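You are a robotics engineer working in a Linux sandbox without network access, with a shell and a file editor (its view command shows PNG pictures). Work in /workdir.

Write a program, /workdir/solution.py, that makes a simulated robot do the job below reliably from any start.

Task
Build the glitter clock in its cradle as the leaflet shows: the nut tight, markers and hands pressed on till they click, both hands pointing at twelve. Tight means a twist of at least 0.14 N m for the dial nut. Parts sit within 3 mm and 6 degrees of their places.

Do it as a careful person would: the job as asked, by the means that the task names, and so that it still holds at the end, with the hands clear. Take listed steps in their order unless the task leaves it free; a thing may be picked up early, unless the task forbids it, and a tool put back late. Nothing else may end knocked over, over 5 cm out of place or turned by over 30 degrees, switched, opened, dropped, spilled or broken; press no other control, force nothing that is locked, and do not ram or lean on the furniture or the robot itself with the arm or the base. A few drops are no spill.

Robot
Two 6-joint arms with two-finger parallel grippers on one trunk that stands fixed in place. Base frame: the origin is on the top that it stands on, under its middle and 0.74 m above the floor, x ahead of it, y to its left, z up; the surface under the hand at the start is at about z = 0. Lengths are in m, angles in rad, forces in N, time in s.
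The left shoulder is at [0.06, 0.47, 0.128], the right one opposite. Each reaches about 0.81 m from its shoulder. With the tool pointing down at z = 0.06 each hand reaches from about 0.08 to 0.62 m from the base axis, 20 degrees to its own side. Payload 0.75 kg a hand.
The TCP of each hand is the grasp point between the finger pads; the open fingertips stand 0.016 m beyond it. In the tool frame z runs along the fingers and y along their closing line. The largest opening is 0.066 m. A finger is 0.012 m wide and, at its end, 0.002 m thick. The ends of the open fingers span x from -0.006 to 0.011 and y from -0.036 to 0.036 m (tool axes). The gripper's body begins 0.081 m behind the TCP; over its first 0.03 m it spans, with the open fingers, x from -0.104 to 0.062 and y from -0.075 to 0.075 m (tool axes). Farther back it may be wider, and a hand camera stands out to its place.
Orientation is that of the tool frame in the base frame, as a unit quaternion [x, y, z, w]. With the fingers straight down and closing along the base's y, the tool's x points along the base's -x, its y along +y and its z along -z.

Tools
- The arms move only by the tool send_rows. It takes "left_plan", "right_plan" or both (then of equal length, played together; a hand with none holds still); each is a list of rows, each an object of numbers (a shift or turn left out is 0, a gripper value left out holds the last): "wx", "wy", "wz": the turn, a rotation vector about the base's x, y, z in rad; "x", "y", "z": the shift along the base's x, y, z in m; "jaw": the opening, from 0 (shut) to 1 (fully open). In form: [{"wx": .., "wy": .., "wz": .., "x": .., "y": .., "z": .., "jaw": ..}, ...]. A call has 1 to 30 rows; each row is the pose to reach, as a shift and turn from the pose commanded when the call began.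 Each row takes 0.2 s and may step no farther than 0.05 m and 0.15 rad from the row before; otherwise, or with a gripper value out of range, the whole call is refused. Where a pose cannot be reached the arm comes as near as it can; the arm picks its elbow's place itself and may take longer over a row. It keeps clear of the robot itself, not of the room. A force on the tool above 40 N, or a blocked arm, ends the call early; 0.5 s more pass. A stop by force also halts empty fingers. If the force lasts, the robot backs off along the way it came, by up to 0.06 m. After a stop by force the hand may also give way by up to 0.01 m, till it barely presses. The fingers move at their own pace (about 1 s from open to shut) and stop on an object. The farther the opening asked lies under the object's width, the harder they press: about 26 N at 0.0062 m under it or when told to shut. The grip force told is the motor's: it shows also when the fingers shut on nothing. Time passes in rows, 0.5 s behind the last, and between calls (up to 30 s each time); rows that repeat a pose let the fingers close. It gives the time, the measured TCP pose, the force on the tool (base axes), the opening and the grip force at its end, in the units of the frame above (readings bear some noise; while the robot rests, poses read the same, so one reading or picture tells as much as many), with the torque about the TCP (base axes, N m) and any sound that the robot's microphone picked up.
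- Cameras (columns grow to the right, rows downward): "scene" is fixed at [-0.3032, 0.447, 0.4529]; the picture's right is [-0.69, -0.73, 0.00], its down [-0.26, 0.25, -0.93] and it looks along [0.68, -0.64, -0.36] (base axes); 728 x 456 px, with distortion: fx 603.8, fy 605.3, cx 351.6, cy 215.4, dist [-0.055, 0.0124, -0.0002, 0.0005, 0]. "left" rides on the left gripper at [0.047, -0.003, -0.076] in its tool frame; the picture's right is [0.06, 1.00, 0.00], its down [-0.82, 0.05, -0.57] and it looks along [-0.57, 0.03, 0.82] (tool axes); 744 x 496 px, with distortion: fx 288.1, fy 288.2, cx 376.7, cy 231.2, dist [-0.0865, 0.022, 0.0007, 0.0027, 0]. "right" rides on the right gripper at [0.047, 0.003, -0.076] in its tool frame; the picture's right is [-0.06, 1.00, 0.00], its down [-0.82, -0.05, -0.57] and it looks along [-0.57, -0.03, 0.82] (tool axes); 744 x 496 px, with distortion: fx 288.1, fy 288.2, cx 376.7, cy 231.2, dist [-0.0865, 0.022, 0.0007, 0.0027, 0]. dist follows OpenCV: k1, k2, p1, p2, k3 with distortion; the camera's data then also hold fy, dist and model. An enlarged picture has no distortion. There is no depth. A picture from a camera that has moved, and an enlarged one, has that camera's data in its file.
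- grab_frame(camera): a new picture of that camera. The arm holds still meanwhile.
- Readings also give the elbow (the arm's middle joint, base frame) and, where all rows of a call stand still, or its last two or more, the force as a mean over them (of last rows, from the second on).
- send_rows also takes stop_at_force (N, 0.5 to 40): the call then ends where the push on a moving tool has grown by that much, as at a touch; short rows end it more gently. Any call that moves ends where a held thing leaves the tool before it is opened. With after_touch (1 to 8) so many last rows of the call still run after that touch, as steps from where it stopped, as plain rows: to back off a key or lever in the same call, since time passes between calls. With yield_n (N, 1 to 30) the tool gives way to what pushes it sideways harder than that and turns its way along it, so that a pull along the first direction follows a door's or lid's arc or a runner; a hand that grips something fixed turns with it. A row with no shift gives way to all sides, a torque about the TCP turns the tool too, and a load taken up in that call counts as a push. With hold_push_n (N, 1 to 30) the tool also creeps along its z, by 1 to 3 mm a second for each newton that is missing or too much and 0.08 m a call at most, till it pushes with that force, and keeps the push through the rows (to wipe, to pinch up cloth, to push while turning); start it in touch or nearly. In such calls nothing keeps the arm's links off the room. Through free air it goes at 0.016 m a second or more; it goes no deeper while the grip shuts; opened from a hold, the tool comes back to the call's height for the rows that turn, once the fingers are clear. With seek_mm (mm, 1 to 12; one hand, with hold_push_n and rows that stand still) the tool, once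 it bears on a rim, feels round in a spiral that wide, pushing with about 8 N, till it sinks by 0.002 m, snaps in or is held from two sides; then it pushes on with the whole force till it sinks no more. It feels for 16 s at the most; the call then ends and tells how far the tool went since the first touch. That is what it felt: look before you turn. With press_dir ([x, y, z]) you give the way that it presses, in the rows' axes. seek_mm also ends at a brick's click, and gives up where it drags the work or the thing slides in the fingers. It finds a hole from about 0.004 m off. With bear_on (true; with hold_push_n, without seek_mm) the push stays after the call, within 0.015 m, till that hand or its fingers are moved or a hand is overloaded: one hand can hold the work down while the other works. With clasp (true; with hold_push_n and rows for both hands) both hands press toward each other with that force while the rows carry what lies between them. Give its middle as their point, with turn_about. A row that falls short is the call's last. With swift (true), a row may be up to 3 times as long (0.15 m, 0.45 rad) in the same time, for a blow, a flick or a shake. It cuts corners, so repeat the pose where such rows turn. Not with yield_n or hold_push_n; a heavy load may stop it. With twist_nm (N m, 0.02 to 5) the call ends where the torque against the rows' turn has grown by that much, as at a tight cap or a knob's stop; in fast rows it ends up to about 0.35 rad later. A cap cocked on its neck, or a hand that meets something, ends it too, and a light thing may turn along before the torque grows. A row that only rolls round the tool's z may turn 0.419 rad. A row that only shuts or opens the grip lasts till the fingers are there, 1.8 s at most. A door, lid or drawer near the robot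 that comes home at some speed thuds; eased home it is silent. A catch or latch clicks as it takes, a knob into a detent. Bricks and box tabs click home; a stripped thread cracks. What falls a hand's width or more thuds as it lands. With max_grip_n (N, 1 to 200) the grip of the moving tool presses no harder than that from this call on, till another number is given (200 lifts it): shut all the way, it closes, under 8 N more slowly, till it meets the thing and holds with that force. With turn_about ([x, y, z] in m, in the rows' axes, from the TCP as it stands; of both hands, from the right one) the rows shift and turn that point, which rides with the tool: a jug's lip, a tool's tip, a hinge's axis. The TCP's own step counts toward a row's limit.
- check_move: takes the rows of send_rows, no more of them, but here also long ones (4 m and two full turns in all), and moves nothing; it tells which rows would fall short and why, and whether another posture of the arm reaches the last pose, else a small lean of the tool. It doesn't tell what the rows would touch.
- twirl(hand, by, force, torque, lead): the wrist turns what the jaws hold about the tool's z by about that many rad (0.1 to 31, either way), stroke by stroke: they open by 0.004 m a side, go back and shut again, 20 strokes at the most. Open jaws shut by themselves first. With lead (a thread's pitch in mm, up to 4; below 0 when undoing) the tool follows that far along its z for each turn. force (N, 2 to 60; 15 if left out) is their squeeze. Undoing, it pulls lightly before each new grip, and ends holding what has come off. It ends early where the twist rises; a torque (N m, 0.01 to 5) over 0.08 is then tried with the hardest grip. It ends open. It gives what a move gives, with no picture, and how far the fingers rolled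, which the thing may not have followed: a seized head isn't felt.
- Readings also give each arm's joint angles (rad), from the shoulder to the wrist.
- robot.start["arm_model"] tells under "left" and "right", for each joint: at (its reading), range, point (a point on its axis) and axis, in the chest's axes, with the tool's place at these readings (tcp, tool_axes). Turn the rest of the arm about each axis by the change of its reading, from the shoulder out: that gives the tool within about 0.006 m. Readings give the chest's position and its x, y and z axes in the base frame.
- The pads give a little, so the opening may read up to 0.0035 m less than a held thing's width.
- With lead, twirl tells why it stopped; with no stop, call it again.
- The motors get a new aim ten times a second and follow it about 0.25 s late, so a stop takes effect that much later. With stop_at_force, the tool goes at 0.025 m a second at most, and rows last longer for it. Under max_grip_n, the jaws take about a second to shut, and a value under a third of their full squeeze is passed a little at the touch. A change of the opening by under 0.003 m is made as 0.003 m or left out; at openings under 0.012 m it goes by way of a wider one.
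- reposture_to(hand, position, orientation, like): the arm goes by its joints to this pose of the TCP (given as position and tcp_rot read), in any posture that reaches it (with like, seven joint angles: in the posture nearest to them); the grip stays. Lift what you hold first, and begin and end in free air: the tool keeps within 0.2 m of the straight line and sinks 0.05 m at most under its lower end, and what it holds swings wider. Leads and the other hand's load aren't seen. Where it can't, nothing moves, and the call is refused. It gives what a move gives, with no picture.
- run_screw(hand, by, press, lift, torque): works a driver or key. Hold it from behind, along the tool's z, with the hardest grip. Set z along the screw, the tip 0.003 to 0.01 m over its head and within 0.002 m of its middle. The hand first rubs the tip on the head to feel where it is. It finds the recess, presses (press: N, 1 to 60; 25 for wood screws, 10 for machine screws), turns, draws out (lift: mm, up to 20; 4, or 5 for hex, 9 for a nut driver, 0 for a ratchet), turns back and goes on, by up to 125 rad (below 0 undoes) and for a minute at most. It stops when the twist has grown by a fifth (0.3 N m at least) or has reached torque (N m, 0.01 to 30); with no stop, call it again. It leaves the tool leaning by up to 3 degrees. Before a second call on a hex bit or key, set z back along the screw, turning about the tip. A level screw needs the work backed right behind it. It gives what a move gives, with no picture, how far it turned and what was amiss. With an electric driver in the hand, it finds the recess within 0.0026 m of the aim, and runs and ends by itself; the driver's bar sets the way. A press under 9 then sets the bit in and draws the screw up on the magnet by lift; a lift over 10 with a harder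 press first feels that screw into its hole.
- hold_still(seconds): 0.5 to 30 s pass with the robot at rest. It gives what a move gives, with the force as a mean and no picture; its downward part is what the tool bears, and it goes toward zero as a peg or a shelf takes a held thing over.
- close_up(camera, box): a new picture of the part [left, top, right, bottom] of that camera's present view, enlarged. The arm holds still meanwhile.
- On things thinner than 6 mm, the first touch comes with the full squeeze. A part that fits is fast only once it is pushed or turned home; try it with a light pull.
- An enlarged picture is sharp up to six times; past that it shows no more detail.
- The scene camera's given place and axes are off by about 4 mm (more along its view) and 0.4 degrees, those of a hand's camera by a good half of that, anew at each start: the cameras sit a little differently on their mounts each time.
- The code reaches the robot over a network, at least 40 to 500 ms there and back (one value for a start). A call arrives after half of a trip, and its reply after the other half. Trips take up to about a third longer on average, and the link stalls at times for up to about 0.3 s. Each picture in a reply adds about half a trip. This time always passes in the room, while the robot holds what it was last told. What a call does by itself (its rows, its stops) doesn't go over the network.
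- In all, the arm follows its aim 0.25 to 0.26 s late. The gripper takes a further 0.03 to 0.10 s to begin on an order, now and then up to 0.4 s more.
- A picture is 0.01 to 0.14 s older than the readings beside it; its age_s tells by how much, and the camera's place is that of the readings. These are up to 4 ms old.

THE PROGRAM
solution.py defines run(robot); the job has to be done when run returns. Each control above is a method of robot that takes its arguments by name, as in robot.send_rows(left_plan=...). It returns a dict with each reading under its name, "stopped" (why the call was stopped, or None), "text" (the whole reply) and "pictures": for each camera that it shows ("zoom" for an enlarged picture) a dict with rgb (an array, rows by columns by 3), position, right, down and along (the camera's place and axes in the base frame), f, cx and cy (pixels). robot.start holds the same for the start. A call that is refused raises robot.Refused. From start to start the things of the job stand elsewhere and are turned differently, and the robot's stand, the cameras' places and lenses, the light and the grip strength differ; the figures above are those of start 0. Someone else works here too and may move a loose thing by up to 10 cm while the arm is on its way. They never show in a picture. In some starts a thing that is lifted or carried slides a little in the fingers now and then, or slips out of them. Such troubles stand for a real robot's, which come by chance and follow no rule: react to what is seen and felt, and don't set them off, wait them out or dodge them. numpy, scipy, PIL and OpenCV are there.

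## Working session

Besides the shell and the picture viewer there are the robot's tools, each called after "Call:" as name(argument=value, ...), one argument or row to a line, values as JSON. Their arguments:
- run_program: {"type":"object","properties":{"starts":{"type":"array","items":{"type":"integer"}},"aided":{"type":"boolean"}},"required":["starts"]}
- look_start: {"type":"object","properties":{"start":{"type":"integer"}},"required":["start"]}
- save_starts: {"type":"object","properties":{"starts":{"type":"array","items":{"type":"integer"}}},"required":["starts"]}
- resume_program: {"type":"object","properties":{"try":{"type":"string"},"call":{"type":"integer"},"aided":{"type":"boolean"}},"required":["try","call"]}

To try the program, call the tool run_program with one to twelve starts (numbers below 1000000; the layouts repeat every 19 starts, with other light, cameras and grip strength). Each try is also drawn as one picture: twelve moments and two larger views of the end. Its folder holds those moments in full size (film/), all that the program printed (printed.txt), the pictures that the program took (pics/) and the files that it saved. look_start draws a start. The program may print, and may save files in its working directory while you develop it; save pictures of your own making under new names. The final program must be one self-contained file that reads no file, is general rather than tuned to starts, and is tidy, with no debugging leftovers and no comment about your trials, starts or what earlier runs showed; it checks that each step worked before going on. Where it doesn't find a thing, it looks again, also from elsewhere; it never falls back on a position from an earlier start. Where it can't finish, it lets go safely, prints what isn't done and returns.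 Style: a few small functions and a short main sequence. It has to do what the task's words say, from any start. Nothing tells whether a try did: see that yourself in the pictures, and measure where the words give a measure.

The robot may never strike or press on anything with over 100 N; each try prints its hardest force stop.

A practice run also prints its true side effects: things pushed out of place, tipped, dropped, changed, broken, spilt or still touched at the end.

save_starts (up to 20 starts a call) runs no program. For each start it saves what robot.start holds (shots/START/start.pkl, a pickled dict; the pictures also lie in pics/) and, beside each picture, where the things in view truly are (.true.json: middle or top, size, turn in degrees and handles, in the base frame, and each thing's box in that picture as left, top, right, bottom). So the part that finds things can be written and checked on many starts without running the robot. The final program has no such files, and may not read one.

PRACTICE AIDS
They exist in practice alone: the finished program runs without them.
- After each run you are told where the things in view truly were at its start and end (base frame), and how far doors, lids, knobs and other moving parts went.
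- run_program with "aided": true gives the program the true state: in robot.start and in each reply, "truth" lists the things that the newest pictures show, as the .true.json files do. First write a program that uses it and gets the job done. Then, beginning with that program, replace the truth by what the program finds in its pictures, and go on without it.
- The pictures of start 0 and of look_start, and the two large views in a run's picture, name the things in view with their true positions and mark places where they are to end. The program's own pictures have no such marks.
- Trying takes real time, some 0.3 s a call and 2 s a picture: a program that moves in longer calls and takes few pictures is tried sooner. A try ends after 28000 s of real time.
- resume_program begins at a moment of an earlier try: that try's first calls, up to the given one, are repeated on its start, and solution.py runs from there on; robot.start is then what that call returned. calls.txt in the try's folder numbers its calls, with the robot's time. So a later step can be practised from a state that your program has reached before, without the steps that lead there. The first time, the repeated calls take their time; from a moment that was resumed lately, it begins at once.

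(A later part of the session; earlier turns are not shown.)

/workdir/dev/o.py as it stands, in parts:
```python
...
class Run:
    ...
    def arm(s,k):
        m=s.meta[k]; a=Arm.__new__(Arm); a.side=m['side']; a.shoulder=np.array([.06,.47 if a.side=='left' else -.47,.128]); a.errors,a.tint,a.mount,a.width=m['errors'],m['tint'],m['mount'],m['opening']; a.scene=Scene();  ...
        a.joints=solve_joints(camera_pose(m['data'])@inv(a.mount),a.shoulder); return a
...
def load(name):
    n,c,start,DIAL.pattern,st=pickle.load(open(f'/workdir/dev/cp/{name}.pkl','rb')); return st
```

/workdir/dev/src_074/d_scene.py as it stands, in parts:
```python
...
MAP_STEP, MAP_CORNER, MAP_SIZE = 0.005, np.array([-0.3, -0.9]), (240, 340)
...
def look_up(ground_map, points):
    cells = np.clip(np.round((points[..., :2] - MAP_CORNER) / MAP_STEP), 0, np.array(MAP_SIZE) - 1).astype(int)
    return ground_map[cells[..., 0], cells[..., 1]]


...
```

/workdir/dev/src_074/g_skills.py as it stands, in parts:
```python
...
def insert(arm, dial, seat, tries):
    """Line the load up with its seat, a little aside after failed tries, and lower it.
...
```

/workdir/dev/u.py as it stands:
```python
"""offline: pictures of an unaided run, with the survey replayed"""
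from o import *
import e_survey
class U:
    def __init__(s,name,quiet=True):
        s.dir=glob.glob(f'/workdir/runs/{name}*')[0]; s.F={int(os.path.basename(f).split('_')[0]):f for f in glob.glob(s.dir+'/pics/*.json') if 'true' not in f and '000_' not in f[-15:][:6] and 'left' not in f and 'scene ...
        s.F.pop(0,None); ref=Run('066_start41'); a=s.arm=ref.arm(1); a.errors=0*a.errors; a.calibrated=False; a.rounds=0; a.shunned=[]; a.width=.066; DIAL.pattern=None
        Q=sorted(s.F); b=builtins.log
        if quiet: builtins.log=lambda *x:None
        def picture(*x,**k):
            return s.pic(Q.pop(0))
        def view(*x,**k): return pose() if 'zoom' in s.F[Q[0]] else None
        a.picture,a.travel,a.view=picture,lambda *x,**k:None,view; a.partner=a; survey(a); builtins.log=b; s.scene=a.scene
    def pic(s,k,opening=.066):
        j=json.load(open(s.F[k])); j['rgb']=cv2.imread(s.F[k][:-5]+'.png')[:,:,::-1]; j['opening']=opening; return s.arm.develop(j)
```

View /tmp/m2.png

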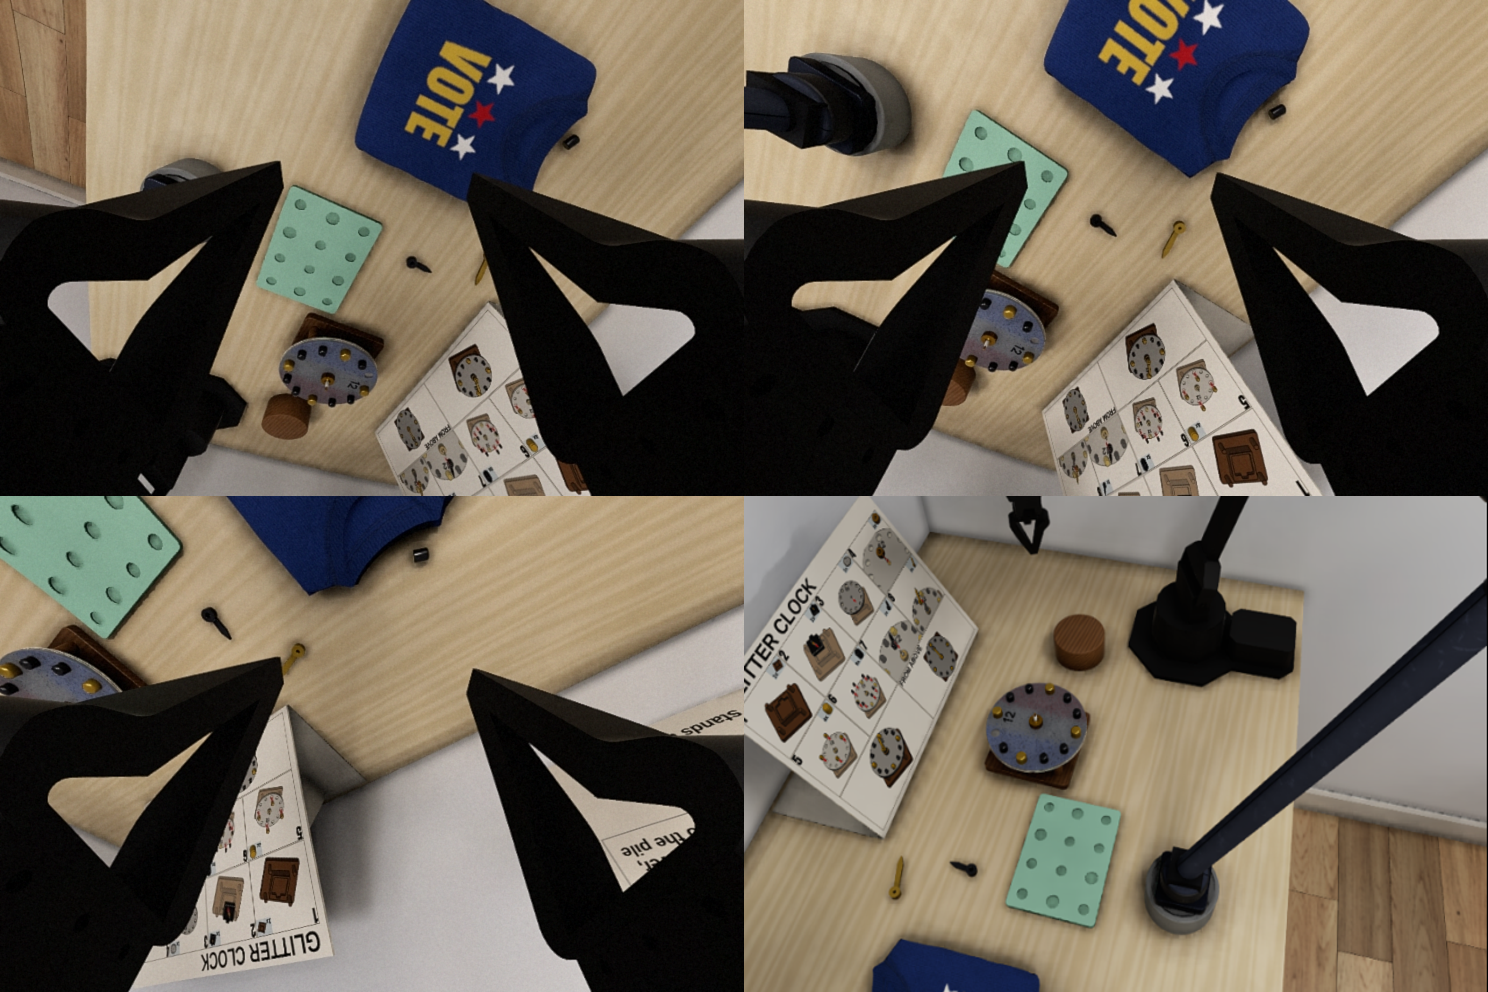

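```bash
cd /workdir/dev; cat /tmp/meas074.txt; cat o.py; cat src/c_arm.py
```

```text
"""offline: pictures of a run"""
import sys; sys.path.insert(0,'/workdir/dev')
from h import *
import json,importlib,cv2
builtins.log=print
_top=sorted(f for f in os.listdir('/workdir/dev/src') if f.endswith('.py'))[-1][:-3]
globals().update({k:v for k,v in vars(importlib.import_module(_top)).items() if not k.startswith('__')})
class Run:
    def __init__(s,name):
        s.dir=sorted(glob.glob(f'/workdir/runs/{name}*'))[0]; s.meta={}; f=open(s.dir+'/meta.pkl','rb')
        while True:
            try: m=pickle.load(f); s.meta[m['k']]=m
            except EOFError: break
        s.files=[(p[:-5]+'.png',json.load(open(p))) for p in sorted(glob.glob(s.dir+'/pics/*.json')) if '.true' not in p]
        for m in s.meta.values():
            if m['pattern'] is not None: DIAL.pattern=m['pattern']
    def file(s,k):
        m=s.meta[k]; c=[f for f,j in s.files if abs(j['f']-m['data']['f'])<.06 and np.abs(np.subtract(j['position'],m['data']['position'])).max()<1e-4 and abs(j['cx']-m['data']['cx'])<.06]
        n=sum(1 for i in s.meta if i<k and s.meta[i]['data']['f']==m['data']['f'] and s.meta[i]['data']['cx']==m['data']['cx'] and np.abs(np.subtract(s.meta[i]['data']['position'],m['data']['position'])).max()<1e-4)
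        return c[min(n,len(c)-1)]
    def arm(s,k):
        m=s.meta[k]; a=Arm.__new__(Arm); a.side=m['side']; a.shoulder=np.array([.06,.47 if a.side=='left' else -.47,.128]); a.errors,a.tint,a.mount,a.width=m['errors'],m['tint'],m['mount'],m['opening']; a.scene=Scene(); a.load=a.hold=None
        a.joints=solve_joints(camera_pose(m['data'])@inv(a.mount),a.shoulder); return a
    def pic(s,k,cal=None):
        m=s.meta[k]; a=s.arm(cal or k); p=a.develop({**m['data'],'rgb':cv2.imread(s.file(k))[:,:,::-1],'opening':m['opening']}); p.tool=a.true_tool(p.joints); p.truth=m['truth']; p.things=m['things']; return p
def show(p,size=None,gain=170):
    im=np.clip(p.data['rgb']*(gain/p.white[1]),0,255).astype(np.uint8)[:,:,::-1].copy()
    return im if size is None else cv2.resize(im,size,interpolation=cv2.INTER_AREA)
def dots(im,p,pts,col=(0,255,0),r=20):
    for a in p.project(np.reshape(pts,(-1,3))): cv2.circle(im,tuple(int(v) for v in np.clip(a,-1e4,1e4)*16),r,col,-1,cv2.LINE_AA,4)
    return im
def draw(p,shape,T,reach=1,count=120,size=None,im=None):
    im=show(p) if im is None else im
    pts,n,mk=contour(p,shape,T,count); uv=p.project(moved(T,pts)); sh,cl,shown=find_edges(p,shape.material,uv,n,mk,reach*MM*p.pixels_per_metre(T[:3,3]))
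    for a,b,c,d in zip(uv,n,sh,cl):
        cv2.circle(im,tuple(int(v) for v in a*16),24,(0,255,0) if d>.3 else (0,0,255),-1,cv2.LINE_AA,4)
        if d>.3: cv2.line(im,tuple(int(v) for v in a*16),tuple(int(v) for v in (a+b*c)*16),(255,255,0),1,cv2.LINE_AA,4)
    return im if size is None else cv2.resize(im,size,interpolation=cv2.INTER_AREA)
def mont(ims,cols,size=None,name='/tmp/m1.png'):
    if size: ims=[cv2.resize(i,size,interpolation=cv2.INTER_AREA) for i in ims]
    ims=list(ims)+[ims[0]*0]*(-len(ims)%cols); cv2.imwrite(name,np.vstack([np.hstack(ims[i:i+cols]) for i in range(0,len(ims),cols)]))
if __name__=='__main__':
    r=Run(sys.argv[1]); cols=int(sys.argv[2]); w=int(sys.argv[3]); ims=[]
    for k in map(int,sys.argv[4:]):
        im=show(r.pic(k)); sc=min(w/im.shape[1],w*.75/im.shape[0]); im=cv2.resize(im,None,fx=sc,fy=sc,interpolation=cv2.INTER_AREA); c=np.zeros((int(w*.75)+1,w+1,3),np.uint8); c[:im.shape[0],:im.shape[1]]=im; cv2.putText(c,str(k),(4,18),0,.6,(0,0,255),2); ims.append(c)
    mont(ims,cols)
def load(name):
    n,c,start,DIAL.pattern,st=pickle.load(open(f'/workdir/dev/cp/{name}.pkl','rb')); return st
from b_vision import *  # DEV


# ---------------------------------------------------------------- the arm

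class Trouble(Exception):
    """A step did not work out as it should."""


FULL_OPENING, SAFE_HEIGHT = 0.066, 0.065
ROW_KEYS = ("x", "y", "z", "wx", "wy", "wz")
HOME, WRIST = np.array([0, 0.05, -0.1, 0, 1.62, 0]), np.array([-0.05, 0, -0.15, 1])
# What the readings miss: the shoulder's place and lean, joint zeros, sag under gravity, the camera's mount.
ERROR_SPREAD = np.repeat([0.008, 0.005, 0.04, 0.015, 0.004, 0.005], [3, 2, 6, 4, 3, 3])
FRICTION, FRICTION_PER_REACH = np.array([1.5, 2, 4, 2.5, 3.5, 1]) / 1000, np.array([0, 35, 8, 0, 0, 0]) / 1000
# How far each joint's aim must lead, per N m at the shoulder, for a push straight down.
GIVE = np.array([0, 1, 0.37, 0, 0, 0]) / 215
# Cuts through a finger, in mm: z, least and greatest x, its inner and outer side beyond half the opening.
FINGER = [(0, -5.5, 5.5, 0, 2), (-5, -7.5, 6.6, 0.5, 4), (-10, -9.4, 7.7, 1, 6.3), (-16, -11.7, 9, 1.5, 9),
          (-26, -15.5, 11, 2.6, 13.3), (-36, -19.5, 13, 3.8, 17.5), (-52, -26, 16.5, 5.5, 24.5), (-72, -32, 25, 7.5, 28)]
BODY = MM * np.array([(x, y, -93) for x in (-27, 21) for y in range(-78, 79, 26)]
                     + [(x, y, -111) for x in (-112, -85, -58) for y in (-28, 0, 28)]
                     + [(x, y, z) for x, z in ((47, -76), (64, -89)) for y in (-14, 14)]
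                     + [(x, y, z) for x in (-40, 35) for y in (-40, 40) for z in (-145, -215)])
# The robot keeps its hand this far from a block of these half sizes at the foot of its arm.
FOOT_DISTANCE, FOOT = 0.097, np.array([0.029, 0.022, 0.042])


def finger_points(opening, side, margin=0.0):
    return np.array([(x * MM + np.sign(x) * margin, side * (opening / 2 + y), z * MM + margin)
                     for z, low, high, inner, outer in FINGER for x in (low, 0, high)
                     for y in (inner * MM - margin, outer * MM + margin)])


def gripper_points(opening):
    return np.vstack([finger_points(opening, -1), finger_points(opening, 1), BODY])


class Arm:
    """One arm. Poses given to it and by it are true ones; it turns them into readings with its error model."""

    def __init__(self, robot, side, scene):
        self.robot, self.side, self.scene = robot, side, scene
        self.shoulder = np.array([0.06, 0.47 if side == "left" else -0.47, 0.128])
        self.errors, self.tint, self.calibrated, self.rounds = np.zeros(21), np.ones(3), False, 0
        self.partner, self.load, self.hold, self.held_width, self.snapped = None, None, None, 0.0, False
        self.shunned = []
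        self.note(robot.start)
        self.aimed = self.joints
        self.mount = inv(self.reading) @ camera_pose(robot.start["pictures"][side])

    def note(self, reply):
        """Take over the readings of a reply; tells why the call was stopped, if it was."""
        side = self.side
        axes = Rotation.from_quat(reply[side + "_tcp_rot"]).as_matrix()
        self.reading = pose(reply[side + "_position"], axes) @ pose(TIP)
        self.joints, self.width = solve_joints(self.reading, self.shoulder), reply[side + "_width"]
        self.force, self.reply = np.array(reply[side + "_ft_force"]), reply
        text = reply.get("text", "")
        if "snap" in text or "pop" in text:
            self.snapped = text.rfind("snap") > text.rfind("pop")
        stopped = reply.get("stopped") or "out of reach" * ("out of reach" in text)
        if stopped:
            self.aimed = self.joints
        if self.load:
            self.follow_load()
        return stopped

    def follow_load(self):
        """Move the load along with the hand. When the movement slips, the fingers may catch it again by its shaft."""
        load = self.load
        load.pose = self.tool @ self.hold
        if self.width < 0.7 * self.held_width:
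            self.width = self.held_width = self.robot.hold_still(seconds=1.5)[self.side + "_width"]
            if self.width > 1.5 * MM:
                self.hold = pose((0, 0, 0.025 * (load.shape is MOVEMENT))) @ self.hold
            else:
                self.load, load.pose, load.askew = None, levelled(load.pose, 0), load.shape in (MOVEMENT, DIAL)
            raise Trouble(f"the {load.shape.name} has slipped {'in' if self.load else 'out of'} the fingers")

    def true_tool(self, joints, errors=None):
        errors = self.errors if errors is None else errors
        frames, angles = link_frames(joints, self.shoulder), joints + errors[5:11]
        for index in range(1, 5):
            lever = frames[-1][..., :3, 3] - frames[index - 1][..., :3, 3]
            angles[..., index] += errors[10 + index] * np.cross(frames[index][..., :3, LINKS[index][0]], lever)[..., 2]
        return pose(self.shoulder) @ from_vector([*errors[:5], 0]) @ link_frames(angles, np.zeros(3))[-1]

    def true_camera(self, joints, errors=None):
        errors = self.errors if errors is None else errors
        return self.true_tool(joints, errors) @ self.mount @ from_vector(errors[15:])

    @property
    def tool(self):
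        return self.true_tool(self.joints)

    def joints_for(self, tool):
        joints = wanted = solve_joints(tool, self.shoulder, 0.997)
        for _ in range(3):
            joints = joints + wrapped(wanted - solve_joints(self.true_tool(joints), self.shoulder))
        return joints

    def bearing(self, point):
        return np.arctan2(point[1] - self.shoulder[1], point[0] - self.shoulder[0])

    def points(self, joints, opening, ignore=()):
        """Points all over the gripper and what it holds, in these postures."""
        solids = [] if self.load in (None, *ignore) else self.load.shape.bulk
        load = [moved(self.hold, solid[::1 + len(solid) // 40]) for solid in solids]
        return moved(self.true_tool(joints), np.vstack([gripper_points(opening), *load]))

    def gap(self, joints, opening, ignore=()):
        """How clear of everything the gripper, its load and the arm are in these postures."""
        frames = link_frames(joints, self.shoulder)
        elbow = (frames[1] @ pose((-UPPER_ARM[0], 0, 0)))[..., None, :3, 3]
        past_foot = np.abs(moved(frames[-1], gripper_points(FULL_OPENING)) - self.shoulder * (1, 1, 0)) - FOOT
        return np.min([self.scene.gap(self.points(joints, opening, ignore), (*ignore, self.load)),
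                       self.scene.room_gap(elbow) - 0.06, norm(np.maximum(past_foot, 0), axis=-1).min(-1) - FOOT_DISTANCE], 0)

    def awkwardness(self, tools, opening, ignore=(), least=0.0005, ample=0.008):
        """How strained, cramped or near to a pose that failed each of these tool poses is; infinite if impossible."""
        joints, total = self.joints_for(tools), np.full(tools.shape[:-2], np.inf)
        valid = ((joints > JOINT_LOW) & (joints < JOINT_HIGH)).all(-1)
        valid &= solve_joints(tools, self.shoulder)[..., 2] > JOINT_LOW[2]
        if valid.any():
            gaps = self.gap(joints[valid], opening, ignore)
            strain = (np.maximum(np.abs(joints[valid] - HOME) - (9, 0.8, 0.8, 0.6, 0.7, 1.6), 0) ** 2).sum(1)
            total[valid] = np.where(gaps < least, np.inf, strain + 4 * ramp(gaps, ample, least) ** 2)
        for tool in self.shunned:
            total += 20 * ramp(norm((tools - tool) @ WRIST, axis=-1), 0.1, 0.03)
        return total

    def in_steps(self, start, goal, step):
        """Postures from one to another, so close together that the tool moves no more than a step between them."""
        tools = link_frames(np.linspace(start, goal, 11), self.shoulder)[-1]
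        moves = difference(tools[1:], tools[:-1])
        count = max(norm(moves[:, :3], axis=1).max() / step, norm(moves[:, 3:], axis=1).max() / min(0.14, 4 * step))
        return np.linspace(start, goal, int(10 * count) + 2)[1:]

    def send(self, aims, opening=None, **options):
        """Change the joints' aims as these do from their first; tells why the arm was stopped, if it was."""
        aims = np.array(aims) - aims[0] + self.aimed
        path = link_frames(aims, self.shoulder)[-1] @ pose(-TIP)
        for first in range(0, len(path) - 1, 22):
            rows = [dict(zip(ROW_KEYS, step)) for step in difference(path[first + 1:first + 23], path[first]).tolist()]
            if opening is not None:
                rows[0]["jaw"] = float(np.clip(opening / FULL_OPENING, 0, 1))
            self.aimed = aims[first + len(rows)]
            stopped = self.note(self.robot.send_rows(**{self.side + "_plan": rows}, **options))
            if stopped:
                return stopped

    def anchor(self):
        """Command the present pose outright, so that the joints' aims are known exactly."""
        self.aimed, tcp = self.joints, self.reading @ pose(-TIP)
        self.note(self.robot.reposture_to(hand=self.side, position=tcp[:3, 3].tolist(), like=self.reply[self.side + "_joint angles"],
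                                          orientation=Rotation.from_matrix(tcp[:3, :3]).as_quat().tolist()))

    def roll(self, angle, step=0.38, **options):
        """Turn the last joint alone."""
        angles = np.r_[np.linspace(0, angle, int(abs(angle) / step) + 2), angle]
        return self.send(np.outer(angles, np.eye(6)[5]), **options)

    def play(self, postures, rest, opening=None, **options):
        """Send the arm through these postures, leading each joint by the angle that its friction swallows."""
        reach = norm(link_frames(postures[-1], np.zeros(3))[-1][:2, 3])
        friction, lead, aims = FRICTION + reach * FRICTION_PER_REACH, np.zeros(6), [self.joints]
        for before, after in zip([self.joints, *postures], postures):
            lead = np.clip(lead + 20 * (after - before), -friction, friction)
            aims.extend(self.in_steps(aims[-1], after + lead, 0.046))
        return self.send(aims + aims[-1:] * rest + [postures[-1]], opening, **options)

    def route(self, tool, opening, margin):
        """Postures that lead to a pose through free air, rising toward the home posture as far as is needed."""
        ends, routes = np.array([self.joints, self.joints_for(tool)]), []
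        for blend in (0, 0.1, 0.2, 0.35, 0.6, 1):
            corners = [ends[0], *(ends + blend * (HOME - ends) * (0, 1, 1, 1, 1, 0)), ends[1]]
            probes = np.vstack([self.in_steps(a, b, 0.008) for a, b in zip([ends[0], *corners], corners)])
            gaps, heights = self.gap(probes, opening), self.points(probes, opening)[..., 2].min(1)
            away = norm(self.true_tool(probes)[:, None, :2, 3] - self.true_tool(ends)[:, :2, 3], axis=2)
            lack = max((np.minimum((gaps[[0, -1]] - MM + away / 6).min(1), margin) - gaps).max(),
                       (np.minimum((heights[[0, -1]] - 5 * MM + away / 2).min(1), SAFE_HEIGHT) - heights).max())
            routes.append((lack, corners))
            if lack < 0:
                break
        lack, corners = min(routes, key=lambda route: route[0])
        lack > 0 and log("  CRAMPED", round(lack * 1e3, 1), [round(route[0] * 1e3) for route in routes])  # DEV
        if lack > margin + 0.01:
            raise Trouble(f"the {self.side} arm has no free way")
        return corners

    def travel(self, tool, opening=None, step=0.035, margin=0.015):
        corners = self.route(tool, max(self.width, opening or 0), margin)
        legs = [self.in_steps(a, b, step) for a, b in zip(corners, corners[1:]) if norm(a - b) > 0]
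        stopped = self.play(np.vstack(legs or corners[-1:]), 3, opening)
        if stopped:
            self.shunned.append(tool)
            raise Trouble(f"the {self.side} arm was stopped on its way: {stopped}")

    def glide(self, tool, step=0.01, rest=4, opening=None, **options):
        """Go straight to a near pose; tells why the arm was stopped, if it was."""
        start = self.tool
        move = to_vector(inv(start) @ tool)
        count = int(max(norm(move[:3]) / step, norm(move[3:]) / min(0.13, 10 * step))) + 1
        joints = self.joints_for(start @ from_vector(np.linspace(0, 1, count + 1)[1:, None] * move))
        return self.play(joints, rest, opening, **options)

    def settle(self, tool, tolerance=0.7 * MM, tries=5):
        """Creep up to a pose until the soft joints have really got there."""
        for _ in range(tries):
            miss = difference(tool, self.tool)
            log("   settle", np.round(miss * 1e3, 1))  # DEV
            if norm(miss[:2]) < tolerance and abs(miss[2]) < 3 * tolerance and norm(miss[3:]) < 1.5 * DEG:
                return
            if self.glide(tool):
                raise Trouble("the hand met something")

    def feel(self, tools):
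        """Go through poses that something may keep the hand from, and stop pressing on it afterwards."""
        joints = self.joints_for(tools)
        if self.play(joints, 3):
            raise Trouble("the hand met something")
        self.send([joints[-1], self.joints])

    def lower(self, tool):
        """Come gently down to a pose; tells how far above it the hand has stayed."""
        height = (self.tool - tool)[2, 3] - 2 * MM
        self.feel(pose([(0, 0, z) for z in np.linspace(height, -MM, int(abs(height) / (3 * MM)) + 2)]) @ tool)
        log("   lower", np.round(difference(self.tool, tool) * 1e3, 1), self.force)  # DEV
        return (self.tool - tool)[2, 3]

    def push(self, *forces):
        """Add these forces, one after the other, to a push straight down: the soft joints aim past the touch."""
        return self.send(np.outer([0, *forces], norm(self.reading[:2, 3] - self.shoulder[:2]) * GIVE))

    def press(self, force):
        self.push(*force * np.array([0.3, 0.55, 0.75, 0.9, 1, 1, 1, 1, 0.6, 0.3, 0, 0, 0]))

    def grip(self, opening, **options):
        self.play(self.joints[None], 5, opening, **options)

    def develop(self, data):
        """The picture for a camera's data, with the camera where it truly was."""
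        joints = solve_joints(camera_pose(data) @ inv(self.mount), self.shoulder)
        fingers = [moved(self.true_tool(joints), finger_points(data["opening"], side, MM)) for side in (-1, 1)]
        picture = Picture(data, self.true_camera(joints), self.tint, fingers)
        picture.data, picture.joints = data, joints
        return picture

    def picture(self, target=None, radius=None, of_load=False):
        """A wide picture, or an enlarged one of what lies within a radius round the target."""
        if target is None:
            data = self.robot.grab_frame(camera=self.side)["pictures"][self.side]
        else:
            lens = Picture(self.robot.start["pictures"][self.side], self.true_camera(self.joints))
            middle, half = np.clip(lens.project(target), 40, lens.size - 40), radius * lens.pixels_per_metre(target)
            corners = np.clip(middle + np.outer((-1, 1), (1.2, 1)) * max(half, 41), 0, lens.size - 1)
            data = self.robot.close_up(camera=self.side, box=corners.astype(int).ravel().tolist())["pictures"]["zoom"]
        log_picture(self, data)  # DEV
        picture = self.develop({**data, "opening": self.width})
        if self.load and not of_load:
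            picture.hide(self.load.solids(MM if radius else 5 * MM))
        return picture

    def view(self, target, distance, yaws, slants, drops, costs=0.0, least=0.02):
        """The best tool pose that shows the target from this distance, or None.

        The line of sight has a yaw and a slant from the vertical; `drop` puts it below the picture's middle.
        """
        yaws, slants, drops, costs = (grid.ravel() for grid in np.broadcast_arrays(yaws, slants, drops, costs))
        sight = 35 * DEG + drops
        behind = np.c_[np.sin(sight), 0 * sight, -np.cos(sight)] * distance - self.mount[:3, 3]
        tools = pose(target) @ downward(self.bearing(target) + yaws, slants - sight) @ pose(behind)
        costs = costs + self.awkwardness(tools, FULL_OPENING, least=least, ample=least + 0.02)
        return tools[costs.argmin()] if np.isfinite(costs.min()) else None
```

```bash
cd /workdir/dev; cat /tmp/meas074.txt; cat > /tmp/t89.py <<'E'
import sys; sys.path.insert(0,'/workdir/dev')
from u import *
u=U('074_start89'); sc=u.scene
R,L=load('070_start51_s00')['R'],load('070_start51_s00')['L'] if isinstance(load('070_start51_s00'),dict) else None
E
python3 - <<'E'
import sys; sys.path.insert(0,'/workdir/dev')
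from u import *
st=load('070_start51_s00'); print(type(st), st if not isinstance(st,dict) else st.keys())
u=U('074_start89'); sc=u.scene
pickle.dump((sc,u.arm.errors,u.arm.tint),open('/tmp/sc89.pkl','wb'))
p=np.array([.392,.264,0]); print(look_up(sc.room,p),look_up(sc.cloth,p))
im=np.dstack([(sc.room>0.004)*255,(sc.cloth>0.004)*255,(sc.cloth>0.004)*255]).astype(np.uint8)
im=cv2.resize(im,None,fx=4,fy=4,interpolation=cv2.INTER_NEAREST)
c=((p[:2]-MAP_CORNER)/MAP_STEP*4).astype(int); cv2.circle(im,(int(c[1]),int(c[0])),6,(0,0,255),-1)
cv2.imwrite('/tmp/m1.png',im[::-1,::-1])
E
cat src/b_vision.py | sed -n 1,200p
```

```text
<class 'dict'> dict_keys(['R', 'L', 'done'])
0.23767444 0.01
from a_geom import *  # DEV


# ---------------------------------------------------------------- pictures and colours

def camera_pose(data):
    axes = np.array([data["right"], data["down"], data["along"]]).T
    return pose(data["position"], Rotation.from_matrix(axes).as_matrix())


def ramp(value, low, high):
    return np.clip((value - low) / (high - low), 0, 1)


# How much a colour looks like a material. Its arguments are logarithms, all zero for the bare table.
def green(red, blue, light):
    return ramp(-red, 0.12, 0.28) * ramp(blue, 0.5, 0.3) * ramp(light, -1.5, -1.1)


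def brown(red, blue, light):
    return ramp(red, 0.1, 0.24) * ramp(red + 0.3 * blue, 0.0, 0.1) * ramp(blue, 0.1, -0.05)


def gold(red, blue, light):
    return ramp(blue, -0.2, -0.5) * ramp(red + 0.3 * blue, 0.1, 0.0)


def jet(red, blue, light):
    """Black that stands out even on a dimly lit dial."""
    return ramp(light, -1.0, -1.4) * ramp(blue, -0.5, -0.25)


def black(red, blue, light):
    return ramp(light - 2.5 * np.clip(blue, 0, 0.2), -0.65, -1.15) * ramp(blue, -0.5, -0.25) + jet(red, blue, light) / 2


def pale(red, blue, light):
    return ramp(blue + 0.4 * red, 0.04, 0.12) * ramp(blue, 0.9, 0.7) * ramp(light, -1.5, -1.1)


def navy(red, blue, light):
    return ramp(blue, 0.6, 0.8)


def plain(red, blue, light):
    return ramp(light, -1.0, -0.6) * ramp(abs(red), 0.2, 0.14) * ramp(blue, -0.25, -0.15) * ramp(blue, 0.6, 0.4)


def paleness(red, blue, light):
    return np.clip(blue + 0.4 * red, -0.05, 0.15)


class Picture:
    """A picture with its camera's true pose and the colour that the table has in that camera."""

    def __init__(self, data, camera, tint=(1, 1, 1), fingers=()):
        self.rgb = cv2.GaussianBlur(data["rgb"].astype(np.float32), (0, 0), 0.8)
        self.size = np.array(self.rgb.shape[1::-1])
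        self.focal = np.array([data["f"], data.get("fy", data["f"])])
        self.centre = np.array([data["cx"], data["cy"]])
        self.lens = np.array(data.get("dist", np.zeros(5)), float)
        self.camera = camera
        self.white = np.array(tint) * np.percentile(self.rgb[::8, ::8, 1], 80)
        self.clear = ~self.covered_by(fingers)

    def covered_by(self, solids):
        mask = np.zeros(self.rgb.shape[:2], np.uint8)
        for solid in solids:
            ahead = solid[(solid - self.camera[:3, 3]) @ self.camera[:3, 2] > 0.005]
            if len(ahead) > 2:
                cv2.fillConvexPoly(mask, cv2.convexHull(self.project(ahead).astype(np.int32)), 1)
        return mask > 0

    def hide(self, solids, in_front=()):
        """Leave out these convex solids and what lies behind them."""
        self.clear = self.clear & (self.covered_by(in_front) | ~self.covered_by(solids))

    def project(self, points):
        local = (points - self.camera[:3, 3]) @ self.camera[:3, :3]
        flat = local[..., :2] / np.maximum(local[..., 2:], 0.005)
        square = np.minimum((flat ** 2).sum(-1, keepdims=True), 4)
        k1, k2, p1, p2 = self.lens[:4]
        skew = np.array([p2, p1])
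        bent = flat * (1 + square * (k1 + square * k2) + 2 * (flat @ skew)[..., None]) + square * skew
        return bent * self.focal + self.centre

    def on_level(self, pixels, height):
        """Where the rays of these pixels meet a level plane."""
        matrix = np.array([[self.focal[0], 0, self.centre[0]], [0, self.focal[1], self.centre[1]], [0, 0, 1]])
        flat = cv2.undistortPoints(np.array(pixels, float).reshape(-1, 1, 2), matrix, self.lens)[:, 0]
        rays = np.c_[flat, np.ones(len(flat))] @ self.camera[:3, :3].T
        return self.camera[:3, 3] + rays * (height - self.camera[2, 3]) / np.minimum(rays[:, 2:], -0.01)

    def sample(self, pixels):
        return cv2.remap(self.rgb, pixels.astype(np.float32), None, cv2.INTER_LINEAR)

    def shows(self, pixels):
        """Which pixels lie in the picture, clear of the fingers."""
        spots = np.clip(pixels, 0, self.size - 1)
        return (spots == pixels).all(-1) & self.clear[spots[..., 1].astype(int), spots[..., 0].astype(int)]

    def likeness(self, material, rgb=None):
        logs = np.log(((self.rgb if rgb is None else rgb) + 3) / (self.white + 3).astype(np.float32))
        return material(logs[..., 0] - logs[..., 1], logs[..., 2] - logs[..., 1], logs[..., 1])

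    def pixels_per_metre(self, point):
        return self.focal[0] / max((point - self.camera[:3, 3]) @ self.camera[:3, 2], 0.01)


# ---------------------------------------------------------------- shapes of the parts (sizes in mm)

def lathe(*profile, at=(0, 0), sides=32):
    """Points of a round solid from (radius, height) pairs."""
    angles = np.arange(sides) * 2 * np.pi / sides
    return MM * np.array([(at[0] + radius * np.cos(a), at[1] + radius * np.sin(a), z)
                          for radius, z in profile for a in angles])


def slab(width, length, corner, heights, at=(0, 0)):
    """Points of a plate with round corners."""
    points = lathe(*[(corner, z) for z in heights])
    outward = np.sign(np.round(points[:, :2], 9) + 1e-12 * points[:, 1::-1])
    points[:, :2] += MM * (outward * (width / 2 - corner, length / 2 - corner) + at)
    return points


class Shape:
    """A part: convex solids that make its outline, closed lines marked on its top, and pieces of another colour.

    A part in another attitude is a shape of its own, which knows its `kind` and how that is laid in it.
    """

    def __init__(self, name, material, solids, marks=(), extras=(), kind=None, laying=pose()):
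        self.name, self.material, self.solids, self.marks = name, material, solids, marks
        self.extras, self.kind, self.laying, self.pattern = extras, kind or self, laying, None
        self.bulk = [solid for piece in (self, *extras) for solid in piece.solids]
        points = np.vstack(solids)
        self.radius, self.height = norm(points[:, :2], axis=1).max(), points[:, 2].max()
        self.middle, self.size = (points.max(0) + points.min(0)) / 2, np.ptp(points, axis=0)
        self.blocks = []
        for solid in self.bulk:
            middle, half = (solid.max(0) + solid.min(0))[:2] / 2, np.ptp(solid, axis=0)[:2] / 2
            corner = min((half.sum() - np.abs(solid[:, :2] - middle).sum(1).max()) / (2 - 2 ** 0.5), *half)
            self.blocks.append((middle, half - corner, corner, solid[:, 2].max()))

    def distance(self, points):
        """How far points in the shape's own frame are from it and from what it may stand on."""
        gaps = []
        for middle, core, corner, top in self.blocks:
            beside = norm(np.maximum(np.abs(points[..., :2] - middle) - core, 0), axis=-1) - corner
            gaps.append(outside(beside, np.maximum(points[..., 2] - top, -0.06 - points[..., 2])))
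        return np.min(gaps, 0)


def outside(beside, above):
    return np.where((beside > 0) & (above > 0), np.hypot(beside, above), np.maximum(beside, above))


def marker(radius, height):
    return [lathe((radius - 0.85, 0), (radius, 0.85), (radius, height - 2.2), (radius - 1.05, height - 0.6),
                  (radius - 3.2, height))]


def laid(name, shape, laying):
    """The shape of a part in another attitude."""
    return Shape(f"{name} {shape.name}", shape.material, [moved(laying, solid) for solid in shape.solids], kind=shape, laying=laying)


def clock_hand(*blade):
    corners = [(side * x, y, z) for x, y in blade for side in (-1, 1) for z in (0, 3.8)]
    return [lathe((7.9, 0), (7.9, 8.3)), MM * np.array(corners)]


def socket_place(hour):
    return 66 * np.array([np.sin(hour * np.pi / 6), np.cos(hour * np.pi / 6)])


TRAY = Shape("tray", green, [slab(130, 175, 7, (6.9, 7))])
CRADLE = Shape("cradle", brown, [slab(140, 140, 9, (0, 13.7)), slab(73, 83, 3, (13, 35), at=(0, 5))]
               + [lathe((6.8, 13), (6.8, 42), at=at) for at in itertools.product((-50, 50), repeat=2)])
SHAFT = Shape("shaft", gold, [lathe((4, 16), (4, 33.3), (3.3, 34)), lathe((1.5, 42.5), (1.5, 48), (1, 48.5))])
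MOVEMENT = Shape("movement", black, [slab(56, 56, 3, (0, 16)), slab(18, 20, 3, (0, 16), at=(0, 28))], extras=[SHAFT])
DIAL = Shape("dial", pale, [lathe((80, 1.5), (79.8, 9.6), sides=120)],
             [lathe((7.13 if hour % 3 else 8.7, 10), at=socket_place(hour)) for hour in range(12)])
NUMERAL = slab(26, 20, 2, (10,), at=(0, 46))
NUT = Shape("nut", gold, [lathe((10.9, 0), (10.9, 8.8))])
LARGE = Shape("large marker", gold, marker(7.9, 16))
SMALL = Shape("small marker", black, marker(6.3, 15.8))
POCKETED = Shape("small marker in a pocket", black, [*SMALL.solids, lathe((7.5, 2.9), (7.5, 3))], kind=SMALL)
HOUR_HAND = Shape("hour hand", black, clock_hand((3.5, 5), (4.35, 23.7), (0.8, 35.85)))
MINUTE_HAND = Shape("minute hand", gold, clock_hand((3.4, 5), (4.25, 42.1), (0.8, 54.1)))
HUB = Shape("hub", gold, MINUTE_HAND.solids[:1])
ROUND, HANDS = [NUT, LARGE, SMALL], [HOUR_HAND, MINUTE_HAND]
LYING = [laid("lying", shape, pose((0, -shape.height / 2, shape.radius)) @ spin(0, -np.pi / 2)) for shape in (LARGE, SMALL)]
OVERTURNED = [laid("overturned", hand, pose((0, 0, 8.8 * MM)) @ spin(0, -5 * DEG) @ spin(1, np.pi)) for hand in HANDS]
ON_RIM = laid("edgewise", NUT, pose((-NUT.height / 2, 0, NUT.radius)) @ spin(1, np.pi / 2))
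EDGEWISE = [laid(f"edgewise ({side})", hand, pose((-side * 4.15 * MM, 0, HUB.radius)) @ spin(0, -6 * DEG) @ spin(1, side * np.pi / 2))
            for hand in HANDS for side in (-1, 1)] + [ON_RIM]
TOPPLED = LYING + OVERTURNED + EDGEWISE
```

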